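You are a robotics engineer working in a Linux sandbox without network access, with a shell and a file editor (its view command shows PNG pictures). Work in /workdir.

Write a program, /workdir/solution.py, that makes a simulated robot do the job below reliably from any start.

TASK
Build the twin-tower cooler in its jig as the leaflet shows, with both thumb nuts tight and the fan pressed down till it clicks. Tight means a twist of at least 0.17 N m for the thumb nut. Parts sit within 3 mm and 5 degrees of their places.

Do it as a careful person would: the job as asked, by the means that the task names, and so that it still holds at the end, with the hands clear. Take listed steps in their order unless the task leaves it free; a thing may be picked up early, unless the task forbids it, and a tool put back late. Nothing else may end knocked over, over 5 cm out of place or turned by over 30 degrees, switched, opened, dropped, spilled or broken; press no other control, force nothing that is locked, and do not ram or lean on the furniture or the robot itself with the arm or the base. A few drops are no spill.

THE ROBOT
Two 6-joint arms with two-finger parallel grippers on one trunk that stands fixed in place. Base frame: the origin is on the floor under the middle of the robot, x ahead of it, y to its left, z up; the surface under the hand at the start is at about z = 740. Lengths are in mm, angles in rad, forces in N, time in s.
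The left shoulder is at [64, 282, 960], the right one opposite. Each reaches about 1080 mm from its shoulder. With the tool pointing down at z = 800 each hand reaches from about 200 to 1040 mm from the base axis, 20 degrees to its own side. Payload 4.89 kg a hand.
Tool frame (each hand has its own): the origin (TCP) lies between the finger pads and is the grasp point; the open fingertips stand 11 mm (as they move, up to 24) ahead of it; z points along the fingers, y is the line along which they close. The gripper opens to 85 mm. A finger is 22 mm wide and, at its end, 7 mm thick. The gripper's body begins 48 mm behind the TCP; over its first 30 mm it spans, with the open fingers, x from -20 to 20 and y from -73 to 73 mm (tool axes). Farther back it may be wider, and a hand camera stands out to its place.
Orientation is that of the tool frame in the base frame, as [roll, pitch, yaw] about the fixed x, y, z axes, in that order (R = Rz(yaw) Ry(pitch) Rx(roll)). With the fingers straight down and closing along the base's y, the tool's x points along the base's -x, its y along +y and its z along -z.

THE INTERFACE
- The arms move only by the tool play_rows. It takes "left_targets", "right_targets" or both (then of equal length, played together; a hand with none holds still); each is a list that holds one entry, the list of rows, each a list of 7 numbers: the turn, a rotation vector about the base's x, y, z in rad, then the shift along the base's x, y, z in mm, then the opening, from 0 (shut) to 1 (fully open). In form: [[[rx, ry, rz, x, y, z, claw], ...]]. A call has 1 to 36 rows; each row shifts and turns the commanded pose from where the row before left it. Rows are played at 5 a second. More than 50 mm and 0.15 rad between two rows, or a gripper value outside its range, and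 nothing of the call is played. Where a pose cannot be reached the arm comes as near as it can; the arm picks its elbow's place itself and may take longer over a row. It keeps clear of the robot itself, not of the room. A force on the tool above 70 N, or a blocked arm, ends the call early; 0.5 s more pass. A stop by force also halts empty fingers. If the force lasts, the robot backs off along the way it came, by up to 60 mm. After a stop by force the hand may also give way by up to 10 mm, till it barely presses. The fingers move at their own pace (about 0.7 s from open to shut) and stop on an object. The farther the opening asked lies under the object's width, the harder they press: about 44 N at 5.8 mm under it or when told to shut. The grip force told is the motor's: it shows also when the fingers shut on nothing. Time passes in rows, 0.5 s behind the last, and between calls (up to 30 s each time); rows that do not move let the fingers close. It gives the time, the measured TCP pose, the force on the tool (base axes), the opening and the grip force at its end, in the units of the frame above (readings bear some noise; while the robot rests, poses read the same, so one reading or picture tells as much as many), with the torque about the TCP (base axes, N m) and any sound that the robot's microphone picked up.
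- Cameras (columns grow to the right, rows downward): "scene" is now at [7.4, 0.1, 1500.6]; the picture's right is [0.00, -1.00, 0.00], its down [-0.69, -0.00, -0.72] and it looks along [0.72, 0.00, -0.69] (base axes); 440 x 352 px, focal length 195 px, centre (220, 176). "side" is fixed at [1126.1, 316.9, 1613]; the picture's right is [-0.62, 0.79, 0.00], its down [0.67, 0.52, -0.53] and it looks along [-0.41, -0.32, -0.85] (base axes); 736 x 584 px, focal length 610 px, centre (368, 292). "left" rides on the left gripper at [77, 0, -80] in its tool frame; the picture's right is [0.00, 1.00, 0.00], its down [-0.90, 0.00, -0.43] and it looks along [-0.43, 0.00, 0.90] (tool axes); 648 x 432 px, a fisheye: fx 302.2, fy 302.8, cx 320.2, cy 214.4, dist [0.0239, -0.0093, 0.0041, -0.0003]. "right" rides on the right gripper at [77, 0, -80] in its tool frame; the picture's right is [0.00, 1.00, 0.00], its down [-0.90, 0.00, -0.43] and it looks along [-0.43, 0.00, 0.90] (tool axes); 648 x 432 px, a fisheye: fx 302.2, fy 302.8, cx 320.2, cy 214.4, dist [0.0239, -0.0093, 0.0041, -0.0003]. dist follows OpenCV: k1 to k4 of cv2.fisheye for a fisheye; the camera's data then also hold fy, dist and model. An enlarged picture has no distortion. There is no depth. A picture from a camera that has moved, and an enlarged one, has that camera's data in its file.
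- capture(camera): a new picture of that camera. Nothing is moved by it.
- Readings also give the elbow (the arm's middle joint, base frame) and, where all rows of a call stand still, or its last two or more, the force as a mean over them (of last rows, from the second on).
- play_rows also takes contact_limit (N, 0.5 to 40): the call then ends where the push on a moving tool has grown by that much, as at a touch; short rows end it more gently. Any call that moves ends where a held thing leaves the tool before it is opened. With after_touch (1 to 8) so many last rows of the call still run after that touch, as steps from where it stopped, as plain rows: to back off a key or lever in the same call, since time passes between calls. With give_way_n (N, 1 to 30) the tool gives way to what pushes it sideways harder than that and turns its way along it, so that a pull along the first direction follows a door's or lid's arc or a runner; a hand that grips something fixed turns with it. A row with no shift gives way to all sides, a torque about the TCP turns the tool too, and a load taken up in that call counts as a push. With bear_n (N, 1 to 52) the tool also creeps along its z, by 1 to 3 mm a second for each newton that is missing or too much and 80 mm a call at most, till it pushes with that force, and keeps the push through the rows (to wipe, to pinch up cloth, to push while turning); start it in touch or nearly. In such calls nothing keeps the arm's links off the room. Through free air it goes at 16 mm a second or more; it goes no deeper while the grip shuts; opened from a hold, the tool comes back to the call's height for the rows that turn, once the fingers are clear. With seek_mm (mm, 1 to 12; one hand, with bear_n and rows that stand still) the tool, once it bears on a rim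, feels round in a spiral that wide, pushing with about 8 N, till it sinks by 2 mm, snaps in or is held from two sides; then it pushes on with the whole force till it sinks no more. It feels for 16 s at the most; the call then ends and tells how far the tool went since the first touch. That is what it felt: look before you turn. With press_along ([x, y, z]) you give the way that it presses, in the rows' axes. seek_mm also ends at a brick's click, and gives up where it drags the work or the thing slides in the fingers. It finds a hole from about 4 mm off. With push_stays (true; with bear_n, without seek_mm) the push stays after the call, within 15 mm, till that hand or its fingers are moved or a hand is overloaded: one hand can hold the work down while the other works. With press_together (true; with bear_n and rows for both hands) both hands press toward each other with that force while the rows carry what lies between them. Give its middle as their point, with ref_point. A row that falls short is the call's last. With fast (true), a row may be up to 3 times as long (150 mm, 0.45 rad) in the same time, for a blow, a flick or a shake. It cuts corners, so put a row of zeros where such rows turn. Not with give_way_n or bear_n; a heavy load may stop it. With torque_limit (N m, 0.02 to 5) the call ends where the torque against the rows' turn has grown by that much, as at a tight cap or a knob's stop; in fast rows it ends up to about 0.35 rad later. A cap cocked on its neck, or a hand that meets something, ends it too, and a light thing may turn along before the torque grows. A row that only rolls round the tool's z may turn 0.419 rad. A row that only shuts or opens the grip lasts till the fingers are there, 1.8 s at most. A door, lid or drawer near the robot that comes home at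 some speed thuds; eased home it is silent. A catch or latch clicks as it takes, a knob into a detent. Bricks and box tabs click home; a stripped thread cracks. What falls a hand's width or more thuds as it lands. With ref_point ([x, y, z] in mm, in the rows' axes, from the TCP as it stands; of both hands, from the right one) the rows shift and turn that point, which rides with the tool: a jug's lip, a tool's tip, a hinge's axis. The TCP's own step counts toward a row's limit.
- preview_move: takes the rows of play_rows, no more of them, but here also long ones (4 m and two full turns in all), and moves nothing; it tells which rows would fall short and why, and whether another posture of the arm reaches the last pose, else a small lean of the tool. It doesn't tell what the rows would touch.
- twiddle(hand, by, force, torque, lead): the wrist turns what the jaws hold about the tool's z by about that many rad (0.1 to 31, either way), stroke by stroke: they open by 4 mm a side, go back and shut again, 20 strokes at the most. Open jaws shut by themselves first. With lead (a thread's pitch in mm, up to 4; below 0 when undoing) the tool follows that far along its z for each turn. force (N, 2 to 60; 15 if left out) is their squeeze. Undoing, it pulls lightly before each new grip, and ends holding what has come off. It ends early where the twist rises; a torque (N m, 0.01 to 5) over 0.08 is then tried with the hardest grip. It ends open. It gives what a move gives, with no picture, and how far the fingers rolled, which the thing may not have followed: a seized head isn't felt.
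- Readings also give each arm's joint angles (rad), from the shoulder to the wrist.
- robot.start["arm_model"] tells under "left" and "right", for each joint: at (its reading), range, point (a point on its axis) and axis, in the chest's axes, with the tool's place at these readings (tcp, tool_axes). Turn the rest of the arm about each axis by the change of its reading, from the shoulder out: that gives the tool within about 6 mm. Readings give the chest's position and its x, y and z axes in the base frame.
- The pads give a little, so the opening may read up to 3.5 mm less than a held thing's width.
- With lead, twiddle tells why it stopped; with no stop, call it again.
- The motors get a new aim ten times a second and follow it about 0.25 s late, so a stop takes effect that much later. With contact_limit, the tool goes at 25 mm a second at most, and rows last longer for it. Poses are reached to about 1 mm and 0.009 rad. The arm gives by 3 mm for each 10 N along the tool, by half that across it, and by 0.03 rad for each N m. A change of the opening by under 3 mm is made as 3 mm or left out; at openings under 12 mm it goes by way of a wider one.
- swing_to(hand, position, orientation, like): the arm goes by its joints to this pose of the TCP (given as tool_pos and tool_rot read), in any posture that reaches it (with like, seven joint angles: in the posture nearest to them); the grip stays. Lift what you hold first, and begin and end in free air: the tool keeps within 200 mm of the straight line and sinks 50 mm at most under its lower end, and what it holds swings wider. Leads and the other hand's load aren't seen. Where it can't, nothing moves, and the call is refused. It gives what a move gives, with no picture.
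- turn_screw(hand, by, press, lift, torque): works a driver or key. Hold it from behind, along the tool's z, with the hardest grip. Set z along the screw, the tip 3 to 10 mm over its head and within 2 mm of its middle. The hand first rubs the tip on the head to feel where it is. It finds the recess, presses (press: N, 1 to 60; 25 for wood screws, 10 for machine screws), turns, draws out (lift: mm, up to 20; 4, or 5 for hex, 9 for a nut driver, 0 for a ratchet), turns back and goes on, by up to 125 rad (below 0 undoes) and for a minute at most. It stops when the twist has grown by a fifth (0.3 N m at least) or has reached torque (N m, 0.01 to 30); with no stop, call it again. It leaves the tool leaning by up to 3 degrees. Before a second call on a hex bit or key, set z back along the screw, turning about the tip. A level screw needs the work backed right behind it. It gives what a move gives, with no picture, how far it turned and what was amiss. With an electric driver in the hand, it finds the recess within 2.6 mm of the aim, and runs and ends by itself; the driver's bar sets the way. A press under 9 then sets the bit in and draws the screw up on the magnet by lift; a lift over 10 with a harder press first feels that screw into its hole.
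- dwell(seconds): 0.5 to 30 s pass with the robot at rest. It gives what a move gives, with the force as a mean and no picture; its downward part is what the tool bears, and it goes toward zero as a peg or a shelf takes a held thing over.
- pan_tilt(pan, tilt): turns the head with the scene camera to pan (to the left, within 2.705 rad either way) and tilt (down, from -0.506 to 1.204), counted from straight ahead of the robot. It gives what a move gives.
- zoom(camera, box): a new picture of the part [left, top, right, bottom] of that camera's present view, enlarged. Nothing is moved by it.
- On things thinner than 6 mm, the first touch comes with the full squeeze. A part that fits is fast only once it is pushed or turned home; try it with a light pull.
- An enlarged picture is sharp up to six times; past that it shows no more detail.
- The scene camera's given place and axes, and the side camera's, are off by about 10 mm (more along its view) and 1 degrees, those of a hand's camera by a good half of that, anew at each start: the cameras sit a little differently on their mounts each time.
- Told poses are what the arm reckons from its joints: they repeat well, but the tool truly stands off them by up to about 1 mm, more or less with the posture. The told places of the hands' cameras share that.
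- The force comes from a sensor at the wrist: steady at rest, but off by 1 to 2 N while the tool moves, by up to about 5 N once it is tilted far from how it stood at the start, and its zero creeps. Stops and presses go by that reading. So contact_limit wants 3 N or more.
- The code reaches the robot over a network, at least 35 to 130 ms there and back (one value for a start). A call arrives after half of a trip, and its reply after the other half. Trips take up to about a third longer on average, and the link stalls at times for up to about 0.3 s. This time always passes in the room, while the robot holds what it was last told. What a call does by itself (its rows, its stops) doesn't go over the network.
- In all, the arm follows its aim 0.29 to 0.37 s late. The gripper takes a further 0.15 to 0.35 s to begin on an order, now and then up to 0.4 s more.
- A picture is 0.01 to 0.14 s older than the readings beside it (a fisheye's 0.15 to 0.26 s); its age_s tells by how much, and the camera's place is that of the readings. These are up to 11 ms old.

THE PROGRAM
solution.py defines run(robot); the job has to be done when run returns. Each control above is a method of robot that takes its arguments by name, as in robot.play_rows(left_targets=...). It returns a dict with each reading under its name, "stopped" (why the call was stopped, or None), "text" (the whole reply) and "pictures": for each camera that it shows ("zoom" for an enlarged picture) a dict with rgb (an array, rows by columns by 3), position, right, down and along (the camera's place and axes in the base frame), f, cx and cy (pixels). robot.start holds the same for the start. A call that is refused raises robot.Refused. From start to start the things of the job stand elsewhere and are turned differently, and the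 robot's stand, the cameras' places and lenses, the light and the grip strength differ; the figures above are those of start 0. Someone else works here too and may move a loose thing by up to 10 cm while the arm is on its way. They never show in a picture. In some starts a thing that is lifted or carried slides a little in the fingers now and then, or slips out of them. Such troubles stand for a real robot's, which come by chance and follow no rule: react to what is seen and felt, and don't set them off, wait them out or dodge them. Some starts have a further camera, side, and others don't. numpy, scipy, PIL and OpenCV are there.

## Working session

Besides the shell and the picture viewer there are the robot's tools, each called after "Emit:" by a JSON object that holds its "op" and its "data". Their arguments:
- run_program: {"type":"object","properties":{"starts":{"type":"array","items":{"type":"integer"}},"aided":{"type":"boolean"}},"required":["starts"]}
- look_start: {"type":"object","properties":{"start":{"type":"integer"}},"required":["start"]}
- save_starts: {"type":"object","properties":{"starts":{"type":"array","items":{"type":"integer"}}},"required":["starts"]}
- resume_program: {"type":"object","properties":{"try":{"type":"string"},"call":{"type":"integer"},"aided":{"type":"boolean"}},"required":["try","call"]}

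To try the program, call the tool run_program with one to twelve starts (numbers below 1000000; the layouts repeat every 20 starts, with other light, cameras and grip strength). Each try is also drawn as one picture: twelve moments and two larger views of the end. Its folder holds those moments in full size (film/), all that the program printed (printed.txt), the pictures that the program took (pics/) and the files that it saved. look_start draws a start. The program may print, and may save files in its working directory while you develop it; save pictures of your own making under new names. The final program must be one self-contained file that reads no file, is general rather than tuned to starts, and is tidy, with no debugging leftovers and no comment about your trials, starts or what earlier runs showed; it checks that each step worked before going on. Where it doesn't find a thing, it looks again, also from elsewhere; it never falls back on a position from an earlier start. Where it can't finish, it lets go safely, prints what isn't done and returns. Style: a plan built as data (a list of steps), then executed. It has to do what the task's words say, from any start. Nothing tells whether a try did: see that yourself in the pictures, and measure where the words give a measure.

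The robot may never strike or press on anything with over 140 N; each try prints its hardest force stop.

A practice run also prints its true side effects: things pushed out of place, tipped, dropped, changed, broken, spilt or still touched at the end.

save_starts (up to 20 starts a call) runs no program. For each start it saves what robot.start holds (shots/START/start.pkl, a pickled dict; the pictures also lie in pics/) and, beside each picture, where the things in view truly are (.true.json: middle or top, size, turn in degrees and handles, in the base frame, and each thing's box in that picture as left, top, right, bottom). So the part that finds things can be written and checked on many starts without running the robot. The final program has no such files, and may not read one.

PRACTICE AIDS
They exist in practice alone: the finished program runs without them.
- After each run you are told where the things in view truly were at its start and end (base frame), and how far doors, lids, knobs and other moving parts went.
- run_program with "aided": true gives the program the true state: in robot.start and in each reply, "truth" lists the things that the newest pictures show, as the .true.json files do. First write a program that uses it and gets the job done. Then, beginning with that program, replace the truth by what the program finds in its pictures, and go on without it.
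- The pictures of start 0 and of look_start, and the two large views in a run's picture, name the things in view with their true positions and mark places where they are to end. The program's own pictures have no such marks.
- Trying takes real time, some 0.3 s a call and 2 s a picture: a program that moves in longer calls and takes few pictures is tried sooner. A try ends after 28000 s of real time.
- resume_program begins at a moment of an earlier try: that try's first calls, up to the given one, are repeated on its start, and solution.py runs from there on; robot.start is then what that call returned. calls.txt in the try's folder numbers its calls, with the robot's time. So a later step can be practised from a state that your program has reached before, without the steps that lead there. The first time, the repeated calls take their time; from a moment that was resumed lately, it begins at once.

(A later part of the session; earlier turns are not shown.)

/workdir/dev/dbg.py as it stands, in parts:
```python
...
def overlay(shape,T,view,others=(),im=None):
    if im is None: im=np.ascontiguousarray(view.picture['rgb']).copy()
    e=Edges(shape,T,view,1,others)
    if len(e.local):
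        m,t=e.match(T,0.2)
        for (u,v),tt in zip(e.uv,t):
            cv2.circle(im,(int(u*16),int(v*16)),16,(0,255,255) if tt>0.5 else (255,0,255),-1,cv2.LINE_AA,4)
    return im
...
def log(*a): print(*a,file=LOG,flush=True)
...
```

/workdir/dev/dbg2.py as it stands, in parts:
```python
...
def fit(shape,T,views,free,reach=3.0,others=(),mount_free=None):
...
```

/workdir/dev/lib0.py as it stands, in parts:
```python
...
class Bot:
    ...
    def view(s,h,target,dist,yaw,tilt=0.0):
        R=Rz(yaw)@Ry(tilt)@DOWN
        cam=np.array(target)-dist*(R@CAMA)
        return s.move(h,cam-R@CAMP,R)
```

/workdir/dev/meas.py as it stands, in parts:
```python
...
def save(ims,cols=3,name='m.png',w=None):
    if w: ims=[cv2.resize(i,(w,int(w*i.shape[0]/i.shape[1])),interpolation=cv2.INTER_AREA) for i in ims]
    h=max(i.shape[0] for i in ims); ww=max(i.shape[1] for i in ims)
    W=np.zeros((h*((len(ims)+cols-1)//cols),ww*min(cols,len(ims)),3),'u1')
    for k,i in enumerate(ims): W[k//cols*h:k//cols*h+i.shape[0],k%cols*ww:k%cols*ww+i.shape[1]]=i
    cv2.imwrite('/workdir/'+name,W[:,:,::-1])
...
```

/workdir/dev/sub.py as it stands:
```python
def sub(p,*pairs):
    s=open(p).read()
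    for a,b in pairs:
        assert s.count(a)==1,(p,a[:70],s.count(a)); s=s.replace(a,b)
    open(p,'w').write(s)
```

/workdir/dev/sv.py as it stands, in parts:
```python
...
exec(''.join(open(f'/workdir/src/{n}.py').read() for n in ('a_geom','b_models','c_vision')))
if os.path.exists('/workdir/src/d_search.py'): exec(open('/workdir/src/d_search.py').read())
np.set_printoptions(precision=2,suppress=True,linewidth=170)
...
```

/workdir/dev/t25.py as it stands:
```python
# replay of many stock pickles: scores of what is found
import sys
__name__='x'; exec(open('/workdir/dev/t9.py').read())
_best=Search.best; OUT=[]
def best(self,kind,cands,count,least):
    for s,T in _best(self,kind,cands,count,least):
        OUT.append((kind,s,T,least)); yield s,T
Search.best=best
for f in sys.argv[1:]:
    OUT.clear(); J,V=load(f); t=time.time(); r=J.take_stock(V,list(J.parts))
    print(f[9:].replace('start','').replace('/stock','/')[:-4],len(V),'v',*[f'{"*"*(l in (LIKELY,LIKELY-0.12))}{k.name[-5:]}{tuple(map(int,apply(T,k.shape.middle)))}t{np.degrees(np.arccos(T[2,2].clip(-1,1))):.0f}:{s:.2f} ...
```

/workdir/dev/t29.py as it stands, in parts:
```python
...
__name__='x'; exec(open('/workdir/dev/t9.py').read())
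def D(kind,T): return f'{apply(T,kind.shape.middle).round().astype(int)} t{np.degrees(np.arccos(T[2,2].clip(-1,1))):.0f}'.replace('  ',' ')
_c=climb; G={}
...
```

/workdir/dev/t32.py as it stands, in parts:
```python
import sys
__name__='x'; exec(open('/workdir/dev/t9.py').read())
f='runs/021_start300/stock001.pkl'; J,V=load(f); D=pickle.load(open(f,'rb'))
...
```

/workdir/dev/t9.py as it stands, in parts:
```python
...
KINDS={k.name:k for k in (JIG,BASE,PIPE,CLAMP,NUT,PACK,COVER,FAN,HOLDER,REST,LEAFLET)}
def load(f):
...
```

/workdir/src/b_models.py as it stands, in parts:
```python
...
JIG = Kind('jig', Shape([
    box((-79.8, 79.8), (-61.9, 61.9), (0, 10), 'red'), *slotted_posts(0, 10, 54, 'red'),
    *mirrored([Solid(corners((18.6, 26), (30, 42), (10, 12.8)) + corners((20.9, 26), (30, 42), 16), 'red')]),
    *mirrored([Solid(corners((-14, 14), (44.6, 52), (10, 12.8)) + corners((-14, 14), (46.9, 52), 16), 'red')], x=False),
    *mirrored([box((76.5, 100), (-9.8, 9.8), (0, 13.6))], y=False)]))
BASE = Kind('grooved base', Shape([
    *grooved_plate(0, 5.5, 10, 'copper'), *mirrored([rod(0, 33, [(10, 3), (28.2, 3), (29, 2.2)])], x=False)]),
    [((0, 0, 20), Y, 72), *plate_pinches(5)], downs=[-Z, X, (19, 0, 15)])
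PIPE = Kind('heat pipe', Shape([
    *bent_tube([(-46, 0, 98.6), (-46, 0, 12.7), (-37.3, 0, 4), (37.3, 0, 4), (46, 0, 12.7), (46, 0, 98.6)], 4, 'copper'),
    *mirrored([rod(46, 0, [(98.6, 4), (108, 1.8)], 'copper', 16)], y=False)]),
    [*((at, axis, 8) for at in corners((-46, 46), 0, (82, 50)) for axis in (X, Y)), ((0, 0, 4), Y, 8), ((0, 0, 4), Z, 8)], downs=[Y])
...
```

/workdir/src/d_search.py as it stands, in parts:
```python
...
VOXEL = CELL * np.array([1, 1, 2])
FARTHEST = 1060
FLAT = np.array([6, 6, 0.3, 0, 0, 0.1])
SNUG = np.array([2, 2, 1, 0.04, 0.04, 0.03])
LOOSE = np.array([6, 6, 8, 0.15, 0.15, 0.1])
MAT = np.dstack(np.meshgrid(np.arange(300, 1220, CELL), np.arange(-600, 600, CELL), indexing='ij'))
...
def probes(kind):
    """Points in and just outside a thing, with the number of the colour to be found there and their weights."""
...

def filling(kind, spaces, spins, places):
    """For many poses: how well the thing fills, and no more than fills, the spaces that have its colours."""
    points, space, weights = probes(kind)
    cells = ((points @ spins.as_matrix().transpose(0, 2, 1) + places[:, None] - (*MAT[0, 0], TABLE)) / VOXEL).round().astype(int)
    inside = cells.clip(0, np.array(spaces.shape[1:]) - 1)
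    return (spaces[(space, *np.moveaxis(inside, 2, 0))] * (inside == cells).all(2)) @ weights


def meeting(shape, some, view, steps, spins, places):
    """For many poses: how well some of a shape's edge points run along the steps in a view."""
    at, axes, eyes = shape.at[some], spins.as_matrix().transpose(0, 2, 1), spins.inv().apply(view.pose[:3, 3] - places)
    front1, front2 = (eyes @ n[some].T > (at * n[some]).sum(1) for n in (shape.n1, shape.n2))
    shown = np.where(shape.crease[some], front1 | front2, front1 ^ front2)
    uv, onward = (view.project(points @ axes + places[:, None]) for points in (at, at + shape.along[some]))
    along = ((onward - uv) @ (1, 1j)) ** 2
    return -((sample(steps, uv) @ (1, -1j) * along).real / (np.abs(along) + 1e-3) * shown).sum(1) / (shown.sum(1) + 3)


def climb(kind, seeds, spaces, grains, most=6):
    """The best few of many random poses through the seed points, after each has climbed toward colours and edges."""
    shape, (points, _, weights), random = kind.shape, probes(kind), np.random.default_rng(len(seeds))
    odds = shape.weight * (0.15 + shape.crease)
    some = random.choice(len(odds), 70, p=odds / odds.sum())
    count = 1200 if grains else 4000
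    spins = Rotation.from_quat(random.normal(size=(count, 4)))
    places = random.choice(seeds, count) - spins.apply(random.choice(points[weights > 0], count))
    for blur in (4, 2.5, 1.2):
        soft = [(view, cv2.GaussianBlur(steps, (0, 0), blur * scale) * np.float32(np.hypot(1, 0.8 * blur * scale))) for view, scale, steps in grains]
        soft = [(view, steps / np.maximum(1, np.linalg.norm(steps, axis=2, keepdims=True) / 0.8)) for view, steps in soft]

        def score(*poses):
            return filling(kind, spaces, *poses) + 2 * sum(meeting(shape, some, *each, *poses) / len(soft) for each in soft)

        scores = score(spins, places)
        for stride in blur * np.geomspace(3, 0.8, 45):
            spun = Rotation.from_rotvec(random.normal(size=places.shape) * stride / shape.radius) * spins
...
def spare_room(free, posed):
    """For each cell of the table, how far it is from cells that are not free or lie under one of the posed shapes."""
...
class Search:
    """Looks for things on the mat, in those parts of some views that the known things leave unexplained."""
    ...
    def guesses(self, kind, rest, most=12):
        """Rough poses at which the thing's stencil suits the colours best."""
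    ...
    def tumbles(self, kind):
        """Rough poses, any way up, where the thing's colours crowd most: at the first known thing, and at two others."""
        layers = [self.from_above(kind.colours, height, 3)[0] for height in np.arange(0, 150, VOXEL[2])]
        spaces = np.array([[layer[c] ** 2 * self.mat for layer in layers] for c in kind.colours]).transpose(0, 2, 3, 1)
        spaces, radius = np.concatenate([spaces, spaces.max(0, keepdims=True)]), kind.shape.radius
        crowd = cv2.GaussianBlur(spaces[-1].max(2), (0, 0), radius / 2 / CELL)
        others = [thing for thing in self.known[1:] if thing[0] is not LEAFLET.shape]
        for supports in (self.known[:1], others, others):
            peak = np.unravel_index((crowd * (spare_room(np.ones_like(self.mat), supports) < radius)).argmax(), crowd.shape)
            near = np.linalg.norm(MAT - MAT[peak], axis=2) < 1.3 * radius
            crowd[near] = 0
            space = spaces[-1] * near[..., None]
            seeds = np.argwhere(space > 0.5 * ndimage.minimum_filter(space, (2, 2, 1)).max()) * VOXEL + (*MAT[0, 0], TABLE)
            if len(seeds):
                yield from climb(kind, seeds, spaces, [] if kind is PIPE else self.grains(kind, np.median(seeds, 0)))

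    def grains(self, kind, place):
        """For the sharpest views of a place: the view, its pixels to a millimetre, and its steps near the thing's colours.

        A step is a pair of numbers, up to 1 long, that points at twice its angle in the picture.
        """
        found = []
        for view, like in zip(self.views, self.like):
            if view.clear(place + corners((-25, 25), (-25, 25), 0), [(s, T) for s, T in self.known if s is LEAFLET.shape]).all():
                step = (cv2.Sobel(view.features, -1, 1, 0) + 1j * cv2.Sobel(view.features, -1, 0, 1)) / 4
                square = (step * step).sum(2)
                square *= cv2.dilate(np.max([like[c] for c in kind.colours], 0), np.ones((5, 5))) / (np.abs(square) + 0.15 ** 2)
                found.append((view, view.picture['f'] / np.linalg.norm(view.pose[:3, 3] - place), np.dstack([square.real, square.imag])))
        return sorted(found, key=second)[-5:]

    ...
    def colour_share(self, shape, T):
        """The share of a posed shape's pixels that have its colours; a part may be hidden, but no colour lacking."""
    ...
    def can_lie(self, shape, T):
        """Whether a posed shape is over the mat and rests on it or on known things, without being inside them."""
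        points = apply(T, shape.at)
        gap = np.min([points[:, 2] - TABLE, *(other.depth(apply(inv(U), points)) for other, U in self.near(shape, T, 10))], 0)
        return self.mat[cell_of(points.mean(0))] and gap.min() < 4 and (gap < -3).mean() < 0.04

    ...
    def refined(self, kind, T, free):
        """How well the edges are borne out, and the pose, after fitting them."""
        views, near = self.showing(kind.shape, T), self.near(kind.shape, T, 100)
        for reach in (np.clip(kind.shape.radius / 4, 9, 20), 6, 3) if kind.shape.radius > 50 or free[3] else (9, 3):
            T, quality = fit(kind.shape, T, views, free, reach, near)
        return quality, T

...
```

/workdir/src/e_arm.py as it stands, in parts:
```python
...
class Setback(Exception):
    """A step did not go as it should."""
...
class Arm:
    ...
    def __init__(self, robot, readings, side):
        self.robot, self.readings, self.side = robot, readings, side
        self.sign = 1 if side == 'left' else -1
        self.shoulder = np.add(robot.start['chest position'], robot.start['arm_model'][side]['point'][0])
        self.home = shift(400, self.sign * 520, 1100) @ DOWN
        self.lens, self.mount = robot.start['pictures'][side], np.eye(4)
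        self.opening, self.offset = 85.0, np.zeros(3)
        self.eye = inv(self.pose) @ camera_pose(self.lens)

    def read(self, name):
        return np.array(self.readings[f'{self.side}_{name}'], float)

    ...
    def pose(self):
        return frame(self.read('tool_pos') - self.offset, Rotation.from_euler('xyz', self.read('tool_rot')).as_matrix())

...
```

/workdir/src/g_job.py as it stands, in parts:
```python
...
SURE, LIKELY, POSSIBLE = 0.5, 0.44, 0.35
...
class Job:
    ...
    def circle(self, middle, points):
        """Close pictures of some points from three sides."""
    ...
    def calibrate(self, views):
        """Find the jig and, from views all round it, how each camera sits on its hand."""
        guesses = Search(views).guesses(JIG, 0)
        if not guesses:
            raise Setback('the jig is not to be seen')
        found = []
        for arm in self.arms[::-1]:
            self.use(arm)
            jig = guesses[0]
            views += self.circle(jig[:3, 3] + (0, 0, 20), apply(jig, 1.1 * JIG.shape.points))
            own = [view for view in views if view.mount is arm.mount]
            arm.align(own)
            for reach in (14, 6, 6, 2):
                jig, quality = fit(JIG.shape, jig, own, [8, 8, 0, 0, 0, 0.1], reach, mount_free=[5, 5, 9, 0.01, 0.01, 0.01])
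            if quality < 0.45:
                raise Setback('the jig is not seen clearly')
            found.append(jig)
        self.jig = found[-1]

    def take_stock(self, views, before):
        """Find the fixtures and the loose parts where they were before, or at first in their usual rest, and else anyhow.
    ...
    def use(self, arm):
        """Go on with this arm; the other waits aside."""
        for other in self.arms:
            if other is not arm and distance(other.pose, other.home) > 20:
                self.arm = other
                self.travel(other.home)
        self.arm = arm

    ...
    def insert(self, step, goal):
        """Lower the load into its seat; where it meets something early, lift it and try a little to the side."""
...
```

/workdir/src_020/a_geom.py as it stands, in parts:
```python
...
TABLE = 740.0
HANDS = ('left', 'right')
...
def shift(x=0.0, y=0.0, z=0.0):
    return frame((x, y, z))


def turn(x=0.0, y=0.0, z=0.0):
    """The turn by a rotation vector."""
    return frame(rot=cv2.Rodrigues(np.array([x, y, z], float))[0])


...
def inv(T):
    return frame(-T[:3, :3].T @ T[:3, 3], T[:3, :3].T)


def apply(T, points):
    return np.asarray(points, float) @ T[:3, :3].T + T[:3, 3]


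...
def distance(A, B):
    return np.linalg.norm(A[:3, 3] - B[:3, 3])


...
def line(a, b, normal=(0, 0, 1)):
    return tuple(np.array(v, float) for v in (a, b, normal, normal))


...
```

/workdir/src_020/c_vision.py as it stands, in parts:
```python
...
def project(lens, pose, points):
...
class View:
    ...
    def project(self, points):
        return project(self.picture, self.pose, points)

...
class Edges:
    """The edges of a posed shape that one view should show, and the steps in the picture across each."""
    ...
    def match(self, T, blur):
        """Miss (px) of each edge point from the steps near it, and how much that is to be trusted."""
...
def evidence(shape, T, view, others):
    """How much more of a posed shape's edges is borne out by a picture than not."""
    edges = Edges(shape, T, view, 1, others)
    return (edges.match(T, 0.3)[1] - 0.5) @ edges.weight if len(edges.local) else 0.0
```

View /workdir/m1.png

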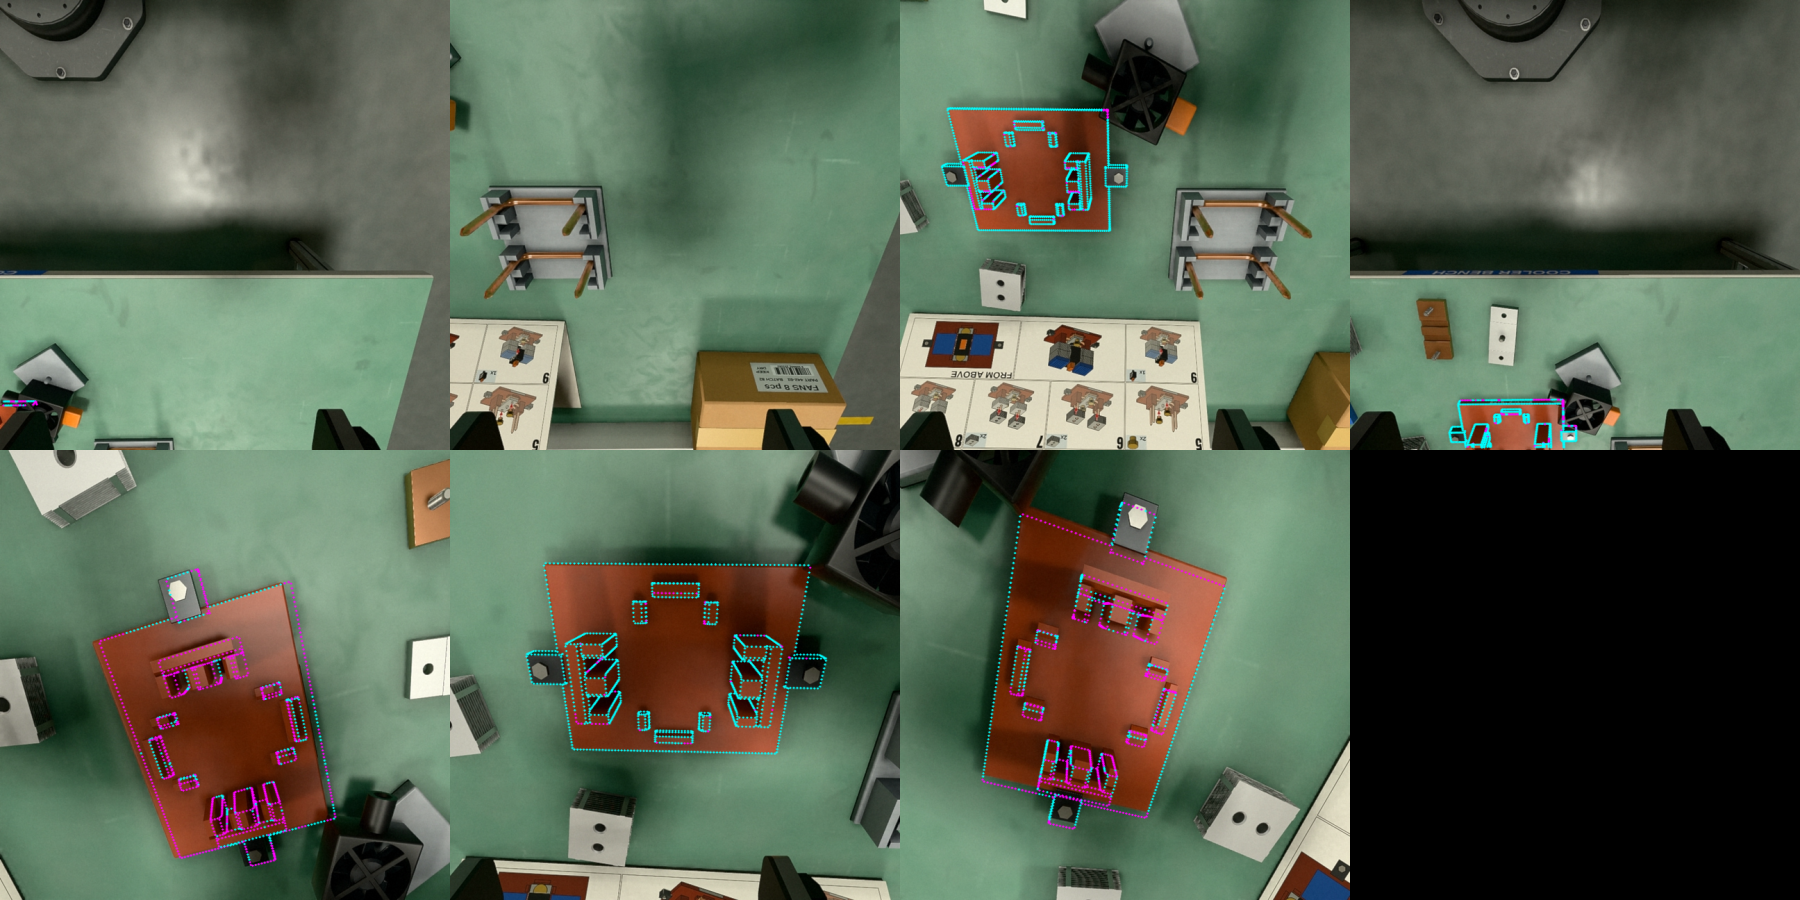

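View /workdir/m.png

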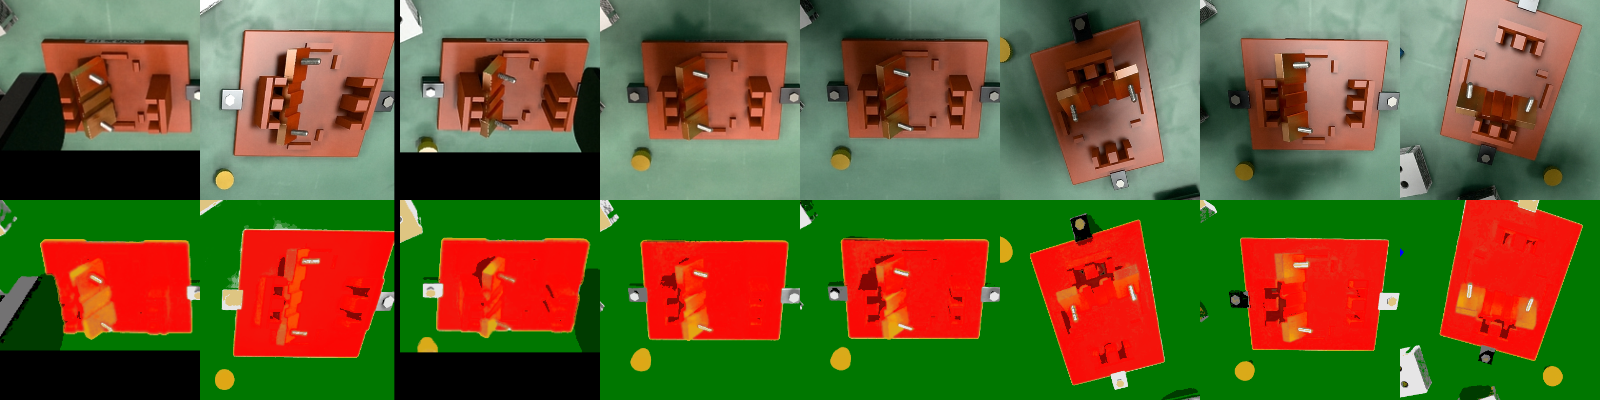

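```bash
cd /workdir && cat > dev/t33.py <<'EOF'
# calibration convergence under synthetic mount errors: t33.py PART/OF method
import sys
__name__='x'; exec(open('/workdir/dev/t9.py').read())
part,of=map(int,sys.argv[1].split('/')); rng=np.random.default_rng(part)
MF=[5,5,9,0.01,0.01,0.01]; JF=[8,8,0,0,0,0.1]
def old(own,guess,mount):
    jig=guess
    for reach in (14,6,6,2): jig,q=fit(JIG.shape,jig,own,JF,reach,mount_free=MF)
    return jig,q
def wide(own,guess,mount):
    jig=guess
    for reach in (30,20,14,6,6,2): jig,q=fit(JIG.shape,jig,own,JF,reach,mount_free=MF)
    return jig,q
def close(own,guess,mount):
    jig=Search(own[-3:]).guesses(JIG,0)[0]
    for v,reach in ((own[-3:],24),(own[-3:],14),(own,10),(own,6),(own,2)): jig,q=fit(JIG.shape,jig,v,JF,reach,mount_free=MF)
    return jig,q
fs=sorted(glob.glob('runs/02[01]_*/stock001.pkl'))[part::of]
for f in fs:
    J,V=load(f); D=pickle.load(open(f,'rb')); sides=[d['side'] for d in D['views']]; out=[]
    true={s:D['views'][sides.index(s)]['mount'].copy() for s in HANDS}; told=[v.told.copy() for v in V]
    for trial in range(3):
        err={s:np.eye(4) if trial==0 else true[s]@shift(*rng.normal(size=3)*[5.5,5.5,10])@turn(*np.radians(rng.normal(size=3)*0.55)) for s in HANDS}
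        M={s:np.eye(4) for s in HANDS}
        for v,s,t in zip(V,sides,told): v.mount=M[s]; v.told=t@err[s]; v.picture={**v.picture,'position':v.told[:3,3],'right':v.told[:3,0],'down':v.told[:3,1],'along':v.told[:3,2]}
        guess=Search(V[:8]).guesses(JIG,0)[0]
        for s in HANDS:
            own=[v for v,z in zip(V,sides) if z==s]; r=[]
            for m in (old,wide,close):
                M[s][:]=np.eye(4); jig,q=m(own,guess,M[s]); r.append(f'{q:.2f}'[2:]+'!'*int(distance(jig,J.jig)>1.6))
            out.append('/'.join(r))
    print(f[5:17],*out,flush=True)
EOF
python dev/t33.py 0/2 > /tmp/o1 2>&1 & python dev/t33.py 1/2 > /tmp/o2 2>&1; wait; cat /tmp/o1 /tmp/o2
```

```text
020_start202 73/73/73 79/79/79 73/73/73 79/79/79 73/73/73 79/79/79
020_start209 74/74/74 75/75/75 74/74/74 75/75/75 74/74/74 75/75/75
020_start211 73/73/73 79/79/79 73/73/73 79/79/79 73/73/73 79/79/79
020_start215 72/72/72 75/75/75 72/72/72 75/75/75 72/72/72 75/75/75
020_start223 77/77/77 79/79/79 77/77/77 79/79/79 77/77/77 79/79/79
021_start300 60/78!/78! 78!/78!/78! 78!/78!/78! 78!/78!/78! 78!/78!/78! 78!/78!/78!
021_start302 80/80/80 79/79/79 80/80/80 79/79/79 80/80/80 79/79/79
021_start304 79/79/79 77!/77!/77! 79/79/79 77!/77!/77! 79/79/79 77!/77!/77!
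021_start306 78/78/78 80/80/80 78/78/78 80/80/80 78/78/78 80/80/80
021_start308 79/79/79 73/73/73 79/79/79 73/73/73 79/79/79 73/73/73
020_start206 80/80/80 78/78/78 80/80/80 78/78/78 80/80/80 78/78/78
020_start210 77/77/77 79/79/79 77/77/77 41!/79/79 77/77/77 79/79/79
020_start214 77/77/77 73/73/73 77/77/77 73/73/73 77/77/77 73/73/73
020_start217 73/73/73 76!/76!/76! 73/73/73 76!/76!/76! 73/73/73 76!/76!/76!
020_start239 78/78/78 76/76/76 78/78/78 76/76/76 78/78/78 76/76/76
021_start301 71/71/71 77!/77!/77! 56!/71/71 33!/76!/76! 71/71/71 77!/76!/76!
021_start303 77/77/77 79/79/79 77/77/77 79/79/79 77/77/77 79/79/79
021_start305 80/80/80 79/79/79 80/80/80 79/79/79 80/80/80 79/79/79
021_start307 78/78/78 77/77/77 78/78/78 77/77/77 78/78/78 77/77/77
021_start309 78/78/78 75/75/75 78/78/78 75/75/75 78/78/78 75/75/75
```

```bash
cd /workdir && cat > /tmp/e1.py <<'EOF'
import sys; sys.path.insert(0,'/workdir/dev')
from sub import sub
sub('/workdir/src/g_job.py',
('''        found = []
        for arm in self.arms[::-1]:
            self.use(arm)
            jig = guesses[0]
            views += self.circle(jig[:3, 3] + (0, 0, 20), apply(jig, 1.1 * JIG.shape.points))
            own''','''        jig = guesses[0]
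        for arm in self.arms[::-1]:
            self.use(arm)
            close = self.circle(jig[:3, 3] + (0, 0, 20), apply(jig, 1.1 * JIG.shape.points))
            views += close
            own'''),
('''            for reach in (14, 6, 6, 2):
                jig, quality = fit(JIG.shape, jig, own, [8, 8, 0, 0, 0, 0.1], reach, mount_free=[5, 5, 9, 0.01, 0.01, 0.01])
            if quality < 0.45:
                raise Setback('the jig is not seen clearly')
            found.append(jig)
        self.jig = found[-1]
''','''            for reach in (30, 20, 14, 6, 6, 2):
                jig = fit(JIG.shape, jig, own, [8, 8, 0, 0, 0, 0.1], reach, mount_free=[5, 5, 9, 0.01, 0.01, 0.01])[0]
            if not close or min(evidence(JIG.shape, jig, view, ()) for view in close) < 0:
                raise Setback('the jig is not seen clearly')
        self.jig = jig
'''))
EOF
python /tmp/e1.py; cat > dev/t34.py <<'EOF'
import sys
__name__='x'; exec(open('/workdir/dev/t9.py').read())
for f in sorted(glob.glob('runs/0[12][0189]_*/stock001.pkl')):
    try: J,V=load(f)
    except Exception as e: continue
    E=[Edges(JIG.shape,J.jig,v,1) for v in V[-3:]]
    print(f[5:17],[round(float(e.match(J.jig,0.3)[1]@e.weight/e.weight.sum()),2) for e in E],end='; ')
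EOF
python dev/t34.py; echo; cat dev/missing.py; for d in runs/01[789]_* runs/02*; do grep -H "  stock" $d/log.txt 2>/dev/null | wc -l; done | tr '\n' ' '
```

```text
018_start130 [0.78, 0.78, 0.77]; 018_start131 [0.8, 0.8, 0.8]; 018_start132 [0.81, 0.81, 0.81]; 018_start133 [0.76, 0.76, 0.77]; 018_start134 [0.83, 0.82, 0.82]; 018_start135 [0.8, 0.81, 0.8]; 018_start136 [0.74, 0.71, 0.74]; 018_start137 [0.79, 0.8, 0.81]; 018_start138 [0.8, 0.79, 0.79]; 018_start139 [0.76, 0.78, 0.77]; 018_start140 [0.78, 0.78, 0.77]; 018_start144 [0.8, 0.8, 0.8]; 019_start200 [0.82, 0.81, 0.81]; 019_start201 [0.75, 0.74, 0.76]; 019_start203 [0.82, 0.82, 0.81]; 019_start204 [0.82, 0.81, 0.8]; 019_start205 [0.81, 0.81, 0.81]; 019_start207 [0.82, 0.81, 0.81]; 019_start208 [0.8, 0.81, 0.8]; 019_start212 [0.77, 0.78, 0.78]; 019_start213 [0.77, 0.76, 0.78]; 019_start216 [0.74, 0.72, 0.73]; 019_start218 [0.81, 0.8, 0.8]; 019_start219 [0.81, 0.81, 0.81]; 020_start202 [0.78, 0.77, 0.77]; 020_start206 [0.82, 0.81, 0.82]; 020_start209 [0.77, 0.78, 0.78]; 020_start210 [0.8, 0.8, 0.8]; 020_start211 [0.78, 0.78, 0.77]; 020_start214 [0.8, 0.81, 0.79]; 020_start215 [0.77, 0.79, 0.77]; 020_start217 [0.76, 0.77, 0.76]; 020_start223 [0.8, 0.8, 0.8]; 020_start239 [0.8, 0.79, 0.8]; 021_start300 [0.37, 0.8, 0.47]; 021_start301 [0.74, 0.75, 0.76]; 021_start302 [0.82, 0.81, 0.82]; 021_start303 [0.8, 0.79, 0.8]; 021_start304 [0.8, 0.81, 0.81]; 021_start305 [0.81, 0.81, 0.82]; 021_start306 [0.81, 0.81, 0.81]; 021_start307 [0.81, 0.81, 0.81]; 021_start308 [0.82, 0.81, 0.8]; 021_start309 [0.81, 0.8, 0.8]; 
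import sys,glob,re
for d in sys.argv[1:]:
    L=[l for l in open(d+'/log.txt') if l.startswith('  stock')]; F=sorted(glob.glob(d+'/stock*.pkl'))
    print(d[-8:],' '.join(f[-7:-4]+('M' if 'MISSING' in l else '') for f,l in zip(F,L)))
5 6 3 8 1 6 1 6 1 9 6 2 2 3 13 6 8 7 3 16 18 13 5 16 9 14 10 1 15 13 20 15 12 11 18 9 15 11 17 2 1 5 1 5 11 3 5 1 
```

```bash
cd /workdir && cat > dev/t35.py <<'EOF'
import sys,glob,re,pickle,numpy as np
for d in sorted(glob.glob('runs/01[89]_*')+glob.glob('runs/02*')):
    L=[l for l in open(d+'/log.txt') if l.startswith('  stock')]; F=sorted(glob.glob(d+'/stock*.pkl'))
    jig=pickle.load(open(d+'/cal.pkl','rb'))['jig'][:3,3]; out=[]; last=None
    for f,l in zip(F,L):
        P=[(n.strip(),np.array(p.split(),float),int(t)) for n,p,t in re.findall(r'([a-z ]+)\[([-\d ]+)\]t(\d+)',l)]
        near=[f'{n}({p[0]-jig[0]:.0f},{p[1]-jig[1]:.0f},{p[2]-740:.0f})t{t}' for n,p,t in P if abs(p[0]-jig[0])<85 and abs(p[1]-jig[1])<100 and p[2]>757 and (t>3 or p[2]>770) and n not in('older','rest')]
        s=' '.join(near)+'M'*('MISSING' in l)
        if s: out.append(f[-7:-4]+(':'+s if s!=last else '')); 
        last=s
    if out: print(d[5:].replace('_start','/'),*out)
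EOF
python dev/t35.py | cut -c1-420
```

```text
018/130 001:M
018/131 001:M 040 042 050 058 066
018/132 001:M
018/133 001:fan(82,2,26)t90M 015:M 017 019 021 023
018/134 001:M
018/135 001:M 013 033 044 051 052 053 054 055
018/136 001:fan(46,-7,33)t89M 026:M 027 028 029 030
018/137 001:fan(-50,-94,26)t101M 029:M
018/138 001:M 017
018/139 001:M 033 047
018/140 001:M 008 009 013 014 015 016 017 018 019 020 021 022
018/144 001:M 011 014 015 016 017
019/200 005:base(-51,20,18)t156 006:base(-52,21,18)t156 009:base(-51,20,18)t156 010:base(-51,20,18)t155 011:base(-51,20,18)t156 012:base(-51,20,18)t155 013:base(-52,20,18)t156
019/201 001:fan(83,-32,25)t74
019/204 004:M 032:M 036:M 037 039:M 040 041
019/205 009:pipe(-31,39,31)t123 010:M 011:pipe(-31,39,30)t123 020:pipe(-37,41,32)t112 021:pipe(-38,41,32)t112 029:pipe(-38,42,31)t110 030:pipe(-39,42,32)t110 039:pipe(-37,44,32)t110 040:pipe(-38,44,32)t111 049:pipe(-39,44,32)t109 050 051:pipe(-38,44,32)t109 052 053:pipe(-39,45,32)t109 054:pipe(-39,44,32)t109
019/207 011:M
019/208 006:pipe(10,4,82)t41 007:pipe(10,3,81)t43
019/212 001:M 006:M 009:M 010 011 012 013 014 015 016 017 018 019
019/213 001:fan(83,4,26)t90
019/216 001:fan(45,-6,35)t90 011:M
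019/218 016:M
020/202 052:M
020/206 009:pipe(-18,5,75)t55 010:pipe(-18,4,75)t54
020/209 001:fan(55,99,25)t78 046:M 047 058:M 059 069:M
020/211 015:M 016 017 018 019 020 021:pipe(-12,-7,79)t27
020/214 016:pipe(-6,70,18)t83 017:pipe(-6,71,18)t84
020/215 010:pipe(10,-8,78)t24 011 016:pipe(-49,40,30)t90 017:pipe(-50,40,31)t90 023:block(0,-0,31)t2
020/217 001:fan(-49,-95,26)t100
021/300 001:M 002 003
021/301 001:fan(83,-31,25)t74M 002:fan(83,-31,25)t74
021/306 003:M 004 005 006 007 008 009 010 011 012
021/309 001:fan(54,99,25)t78
```

```bash
cd /workdir && (python dev/t25.py runs/018_start135/stock052.pkl runs/018_start136/stock027.pkl runs/018_start140/stock009.pkl runs/018_start140/stock014.pkl runs/018_start144/stock015.pkl runs/018_start133/stock017.pkl > /tmp/o1 2>&1 & python dev/t25.py runs/019_start212/stock006.pkl runs/019_start212/stock010.pkl runs/019_start207/stock011.pkl runs/019_start218/stock016.pkl runs/020_start202/stock052.pkl runs/019_start204/stock037.pkl runs/019_start204/stock040.pkl > /tmp/o2 2>&1; wait; cut -c1-250 /tmp/o1 /tmp/o2)
```

```text
135/052 8 v  1s
136/027 8 v fan(666,-52,757)t90:0.56  pack(701,-369,755)t0:0.54  pack(779,-171,754)t0:0.53  1s
140/009 19 v  pipe(919,280,800)t1:0.10  pack(987,-231,755)t0:0.57 * pipe(844,305,811)t32:0.60  27s
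140/014 19 v  pack(987,-231,755)t0:0.58 * pipe(844,305,811)t32:0.59  27s
144/015 8 v fan(672,-62,759)t90:0.58  2s
133/017 8 v aflet(957,-8,871)t0:0.53  1s
212/006 8 v aflet(926,40,871)t0:0.54 fan(525,131,773)t100:0.43  pack(760,69,754)t0:0.52 *fan(525,132,771)t102:0.61 * base(401,147,751)t128:0.67  35s
212/010 25 v aflet(926,40,872)t0:0.55 older(683,209,760)t0:0.54  pack(759,70,755)t0:0.54 * base(401,147,751)t128:0.62  42s
207/011 11 v aflet(922,86,873)t0:0.55 * pipe(654,363,802)t22:0.59  19s
218/016 8 v * pipe(625,450,765)t65:0.65  16s
202/052 8 v aflet(929,163,871)t0:0.54  pack(1060,-50,829)t49:0.51  1s
204/037 25 v *block(706,-101,748)t0:0.65  54s
204/040 22 v older(849,234,760)t0:0.58  pipe(805,229,797)t1:0.58  pack(643,-183,755)t0:0.57 * base(752,5,751)t128:0.63  51s
```

```bash
cd /workdir && cat > dev/bench.py <<'EOF'
# bench.py PART/OF [filter] : finding lost parts; prints best score near the true place and best elsewhere
import sys
__name__='x'; exec(open('/workdir/dev/t9.py').read())
CASES=[l.split() for l in open('/workdir/dev/cases.txt') if l.strip() and not l.startswith('#')]
part,of=map(int,sys.argv[1].split('/'))
CASES=[c for c in CASES if not sys.argv[2:] or any(a in ' '.join(c) for a in sys.argv[2].split(','))][part::of]
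if sys.argv[3:]: exec(sys.argv[3])
_best=Search.best
class Done(Exception): pass
for run,n,name,*mid in CASES:
    kind=[k for m,k in KINDS.items() if name in m and k.pinches][0]; mid=np.array(mid,float)
    J,V=load(f'runs/{run.replace("/","_start")}/stock{n}.pkl')
    J.parts=[p for p in J.parts if not (p.kind is kind and (np.linalg.norm(apply(p.pose,kind.shape.middle)-mid)<25 or p.pose[0,3]>1050))]
    def best(self,k,cands,count,least):
        if k is kind and least==LIKELY:
            R=sorted(((q*np.sqrt(self.colour_share(k.shape,T)),q,T) for q,T in cands),key=first,reverse=True); t=time.time()-T0[0]
            d=lambda T:np.linalg.norm(apply(T,k.shape.middle)-mid)
            f=lambda r:f'{r[0]:.2f}(q{r[1]:.2f} t{np.degrees(np.arccos(r[2][2,2].clip(-1,1))):.0f} d{d(r[2]):.0f})' if r else '-'
            good=next((r for r in R if d(r[2])<5),None); bad=next((r for r in R if d(r[2])>=5),None)
            print('ok  ' if good and good[0]>LIKELY and good is R[0] else 'FAIL',run,n,name,len(V),'v',f(good),f(bad),f'{t:.0f}s',flush=True); raise Done
        yield from _best(self,k,cands,count,least); T0[0]=time.time()
    Search.best=best; T0=[0]
    try: J.take_stock(V,list(J.parts)); print('as expected',run,n)
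    except Done: pass
EOF
cat > dev/cases.txt <<'EOF'
021/306 003 base 777 -16 774
021/306 004 base 777 -16 774
021/306 006 base 777 -16 774
021/306 008 base 777 -16 774
020/209 046 pack 736 11 798
020/209 047 pack 736 11 798
020/209 058 pack 736 11 798
020/209 059 pack 736 11 798
019/200 005 base 779 70 758
019/200 006 base 779 70 758
020/211 015 pipe 668 43 819
020/211 016 pipe 668 43 819
019/208 006 pipe 740 3 822
020/206 009 pipe 762 4 815
020/215 010 pipe 0 0 0
020/215 016 pipe 0 0 0
020/214 016 pipe 0 0 0
019/205 009 pipe 749 189 770
019/205 011 pipe 749 189 770
018/140 009 pipe 844 305 811
019/207 011 pipe 654 363 802
019/218 016 pipe 625 450 765
019/216 011 pipe 896 240 809
019/212 006 base 401 147 751
019/204 040 base 752 5 751
019/204 037 block 706 -101 748
EOF
python - <<'EOF'
import pickle,numpy as np
s=open('/workdir/dev/cases.txt').read()
for run,n,rel in (('215','010',(10,-8,78)),('215','016',(-49,40,30)),('214','016',(-6,70,18))):
    j=pickle.load(open(f'/workdir/runs/020_start{run}/cal.pkl','rb'))['jig'][:3,3]+rel
    s=s.replace(f'020/{run} {n} pipe 0 0 0',f'020/{run} {n} pipe {j[0]:.0f} {j[1]:.0f} {j[2]:.0f}')
open('/workdir/dev/cases.txt','w').write(s)
EOF
cat > dev/bench.sh <<'EOF'
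#!/bin/sh
cd /workdir; python dev/bench.py 0/2 "$@" > /tmp/b1 2>&1 & python dev/bench.py 1/2 "$@" > /tmp/b2 2>&1; wait; cat /tmp/b1 /tmp/b2 | sort -k2,3
EOF
chmod +x dev/bench.sh; dev/bench.sh
```

```text
ok   018/140 009 pipe 19 v 0.60(q0.64 t32 d1) 0.37(q0.43 t24 d8) 21s
ok   019/200 005 base 8 v 0.75(q0.78 t156 d1) 0.54(q0.57 t156 d22) 23s
ok   019/200 006 base 11 v 0.75(q0.76 t156 d1) 0.54(q0.55 t156 d21) 44s
ok   019/204 037 block 25 v 0.65(q0.69 t0 d1) 0.33(q0.40 t0 d22) 50s
ok   019/204 040 base 22 v 0.63(q0.68 t128 d1) 0.38(q0.48 t128 d23) 52s
ok   019/205 009 pipe 8 v 0.65(q0.69 t123 d1) 0.42(q0.52 t55 d13) 21s
ok   019/205 011 pipe 22 v 0.61(q0.66 t123 d0) 0.43(q0.49 t114 d6) 29s
ok   019/207 011 pipe 11 v 0.59(q0.64 t22 d1) 0.44(q0.50 t31 d8) 22s
ok   019/208 006 pipe 8 v 0.57(q0.60 t42 d1) 0.46(q0.52 t140 d6) 20s
ok   019/212 006 base 8 v 0.67(q0.78 t128 d1) 0.43(q0.51 t109 d580) 13s
ok   019/216 011 pipe 8 v 0.64(q0.68 t19 d1) 0.31(q0.39 t106 d40) 19s
ok   019/218 016 pipe 8 v 0.65(q0.74 t65 d1) 0.30(q0.40 t90 d425) 18s
ok   020/206 009 pipe 8 v 0.65(q0.67 t55 d1) 0.50(q0.57 t55 d8) 20s
ok   020/209 046 pack 8 v 0.53(q0.64 t149 d1) 0.31(q0.43 t6 d555) 18s
ok   020/209 047 pack 22 v 0.51(q0.62 t32 d2) 0.32(q0.35 t110 d15) 29s
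ok   020/209 058 pack 8 v 0.52(q0.64 t150 d0) 0.34(q0.48 t107 d14) 22s
ok   020/211 016 pipe 22 v 0.45(q0.62 t27 d0) 0.27(q0.33 t90 d548) 31s
ok   020/214 016 pipe 8 v 0.60(q0.61 t83 d1) 0.46(q0.50 t97 d7) 23s
ok   020/215 010 pipe 8 v 0.49(q0.62 t24 d1) 0.34(q0.47 t155 d8) 21s
ok   020/215 016 pipe 8 v 0.63(q0.67 t90 d0) 0.42(q0.49 t91 d15) 21s
FAIL 020/209 059 pack 22 v - 0.18(q0.25 t15 d33) 33s
FAIL 020/211 015 pipe 8 v - 0.26(q0.29 t90 d598) 18s
FAIL 021/306 003 base 8 v - 0.30(q0.34 t128 d550) 14s
FAIL 021/306 004 base 19 v - 0.30(q0.34 t128 d550) 26s
FAIL 021/306 006 base 19 v - 0.32(q0.43 t35 d501) 27s
FAIL 021/306 008 base 22 v - 0.32(q0.42 t34 d582) 30s
```

```bash
cd /workdir && cat > dev/t36.py <<'EOF'
import sys
__name__='x'; exec(open('/workdir/dev/t9.py').read())
def D(kind,T): return f'{apply(T,kind.shape.middle).round().astype(int)} t{np.degrees(np.arccos(T[2,2].clip(-1,1))):.0f}'.replace('  ',' ')
for n in ('003','004'):
    J,V=load(f'runs/021_start306/stock{n}.pkl'); S=Search(V,[(J.assembly,J.jig)]); out=[]
    for a in (-1,-0.8,-0.6,0.6,0.8,1):
        T=shift(777,-16,774)@turn(z=np.radians(-85))@turn(y=a)@shift(*-BASE.shape.middle)
        q,U=S.refined(BASE,T,LOOSE); out.append((q,U)); print(n,a,D(BASE,U),f'q{q:.2f} cs{S.colour_share(BASE.shape,U):.2f}',S.can_lie(BASE.shape,U))
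U=max(out,key=first)[1]; pickle.dump(U,open('dev/true306.pkl','wb'))
save([overlay(BASE.shape,U,v,[(J.assembly,J.jig)]) for v in V[-3:]],3,w=500)
EOF
python dev/t36.py; sed -n 34,47p runs/021_start306/log.txt | cut -c1-220
```

```text
003 -1 [776 -16 774] t53 q0.70 cs0.59 True
003 -0.8 [776 -16 774] t53 q0.70 cs0.59 True
003 -0.6 [776 -16 774] t53 q0.70 cs0.59 True
003 0.6 [777 -24 780] t22 q0.37 cs0.47 True
003 0.8 [777 -19 776] t63 q0.35 cs0.26 True
003 1 [777 -17 777] t73 q0.35 cs0.23 True
004 -1 [776 -16 775] t53 q0.72 cs0.60 True
004 -0.8 [776 -16 775] t53 q0.72 cs0.60 True
004 -0.6 [776 -16 775] t53 q0.72 cs0.60 True
004 0.6 [776 -27 771] t1 q0.44 cs0.46 True
004 0.8 [777 -31 764] t22 q0.42 cs0.44 False
004 1 [776 -27 759] t79 q0.36 cs0.32 True
  plan grooved base right w72 from [637.  83. 768.] [  0.   0. -81.] to [780.1  -0.7 777.7] [  0.   0. -90.] final=True 7.7s
> pick grooved base
  [97.8] l play n=24  -> [ 400.7  518.6 1098.9] [-0.3  0.5 -0.3] F[-0.1 -0.1  0.2] M0.01 w85.3 g0.0  
  [103.5] r play n=25  -> [636.9  82.9 828.9] [ -0.2  -0.1 -81.2] F[ 0.4  0.5 -0.1] M0.02 w82.3 g0.0  
    locate pick grooved base q=0.78 [0.78, 0.78, 0.54, 0.77, 0.54, 0.78] moved [-0.8 -0.1  0.4] [0.  0.  0.3] pic 2 0.9s
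  [105.2] r play n=3  -> [636.   82.7 812.7] [ -0.2  -0.1 -80.6] F[-0.1  0.7 -0.4] M0.03 w82.3 g0.0  
  [107.8] r play n=9 {'contact_limit': 8.0} -> [636.   82.7 767.5] [  0.3  -0.1 -81. ] F[ 0.9  0.2 -0.2] M0.01 w82.3 g0.1  
  [109.8] r play n=1  -> [635.9  82.7 767.7] [  0.3  -0.1 -81. ] F[-0.3  0.  -0.4] M0.0 w71.6 g38.0  
  [111.0] r play n=2  -> [635.9  82.7 767.6] [  0.3  -0.1 -81. ] F[-0.4  0.4  1.5] M0.05 w71.6 g38.1  
  [112.3] r play n=3 {'contact_limit': 15} -> [635.8  82.5 782.7] [  0.3  -0.1 -81. ] F[ 0.5  0.1 -3. ] M0.01 w71.6 g38.3  
> insert grooved base
  [114.7] r play n=11  -> [779.9  -1.7 816.8] [  0.2   0.3 -89.9] F[ 0.6 -0.1 -0.1] M0.01 w62.4 g0.0 stopped in row 9 (right hand): the held thing left the tool; the commanded pose is now the 
!! SETBACK a part slipped out of the right hand
> recover
```

View /workdir/m.png

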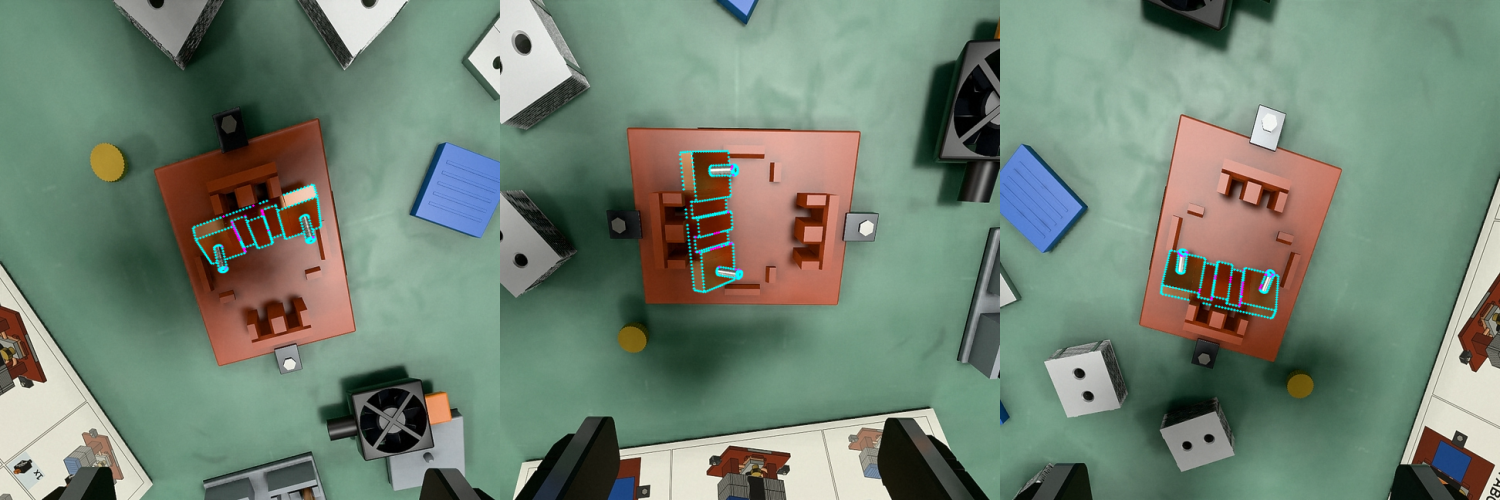

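```bash
cd /workdir && cp -r src src_021 && cat > /tmp/e1.py <<'EOF'
import sys; sys.path.insert(0,'/workdir/dev')
from sub import sub
s=open('/workdir/src/d_search.py').read()
a=s.index('def filling('); b=s.index('def meeting(')
s=s[:a]+'''def relief(posed):
    """For each cell of the table, the height up to which the posed shapes fill it."""
    tops = np.full(MAT.shape[:2], TABLE)
    for shape, T in posed:
        near = np.linalg.norm(MAT - apply(T, shape.middle)[:2], axis=2) < shape.radius
        starts = apply(inv(T), np.c_[MAT[near], np.full(near.sum(), TABLE + 300)])
        entries = shape.entries(starts, np.tile(-300 * T[2, :3], (len(starts), 1)), -1)
        tops[near] = np.maximum(tops[near], TABLE + 300 * (1 - entries.min(0)))
    return tops


def filling(kind, spaces, tops, spins, places):
    """For many poses: how well the thing fills, and no more than fills, the spaces of its colours, and its gap to the relief."""
    points, space, weights = probes(kind)
    points = points @ spins.as_matrix().transpose(0, 2, 1) + places[:, None]
    cells = ((points - (*MAT[0, 0], TABLE)) / VOXEL).round().astype(int)
    inside = cells.clip(0, np.array(spaces.shape[1:]) - 1)
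    i, j, k = np.moveaxis(inside, 2, 0)
    return (spaces[space, i, j, k] * (inside == cells).all(2)) @ weights, (points[..., 2] - tops[i, j])[:, weights > 0].min(1) - 4


'''+s[b:]
open('/workdir/src/d_search.py','w').write(s)
sub('/workdir/src/d_search.py',
('def climb(kind, seeds, spaces, grains, most=6):','def climb(kind, seeds, spaces, tops, grains, most=6):'),
('''    count = 1200 if grains else 4000
''','''    count = NP if grains else 4000
'''),
('''    for blur in (4, 2.5, 1.2):
''','''    places[:, 2] -= filling(kind, spaces, tops, spins, places)[1]
    for blur in (4, 2.5, 1.2):
'''),
('''            return filling(kind, spaces, *poses) + 2 * sum(meeting(shape, some, *each, *poses) / len(soft) for each in soft)
''','''            filled, gap = filling(kind, spaces, tops, *poses)
            return filled - WG * np.maximum(np.abs(gap) - 3, 0) + 2 * sum(meeting(shape, some, *each, *poses) / len(soft) for each in soft)
'''),
('''        for supports in (self.known[:1], others, others):
''','''        tops = relief([self.known[0], *others])
        if kind is not PIPE:
            over = MAT[spare_room(np.ones_like(self.mat), self.known[:1]) == 0]
            seeds = np.c_[over, np.full(len(over), TABLE + 30)]
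            yield from climb(kind, seeds, spaces, tops, self.grains(kind, seeds.mean(0)))
        for supports in (self.known[:1], others, others):
'''),
('yield from climb(kind, seeds, spaces, [] if','yield from climb(kind, seeds, spaces, tops, [] if'),
('''                square *= cv2.dilate(np.max([like[c] for c in kind.colours], 0), np.ones((5, 5))) / (np.abs(square) + 0.15 ** 2)
''','''                weight = cv2.dilate(np.max([like[c] for c in kind.colours], 0), np.ones((5, 5))) * (1 - W0) + W0
                for shape, T in self.near(kind.shape, shift(*place), 100):
                    edges = Edges(shape, T, view, 0)
                    for a, b in zip(*(view.project(apply(T, edges.local + way * 1.3 * shape.along[edges.index])).round().astype(int) for way in (-1, 1))):
                        cv2.line(weight, a, b, WK, 2)
                square *= weight / (np.abs(square) + 0.15 ** 2)
'''),
('FARTHEST = 1060\n','FARTHEST = 1060\nNP, WG, W0, WK = 1200, 0.02, 0.6, 0.1\n'))
EOF
python /tmp/e1.py; dev/bench.sh 306,209
```

```text
ok   020/209 046 pack 8 v 0.53(q0.64 t31 d1) 0.31(q0.43 t6 d555) 29s
ok   020/209 047 pack 22 v 0.51(q0.62 t148 d2) 0.27(q0.34 t110 d15) 46s
ok   020/209 058 pack 8 v 0.52(q0.64 t30 d0) 0.33(q0.41 t28 d6) 35s
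ok   020/209 059 pack 22 v 0.45(q0.62 t149 d1) 0.29(q0.41 t71 d16) 46s
ok   021/306 003 base 8 v 0.51(q0.67 t53 d1) 0.48(q0.62 t127 d19) 25s
ok   021/306 004 base 19 v 0.53(q0.69 t53 d1) 0.50(q0.64 t126 d19) 44s
ok   021/306 006 base 19 v 0.54(q0.68 t53 d2) 0.50(q0.64 t126 d19) 43s
ok   021/306 008 base 22 v 0.52(q0.67 t53 d2) 0.49(q0.63 t126 d19) 47s
```

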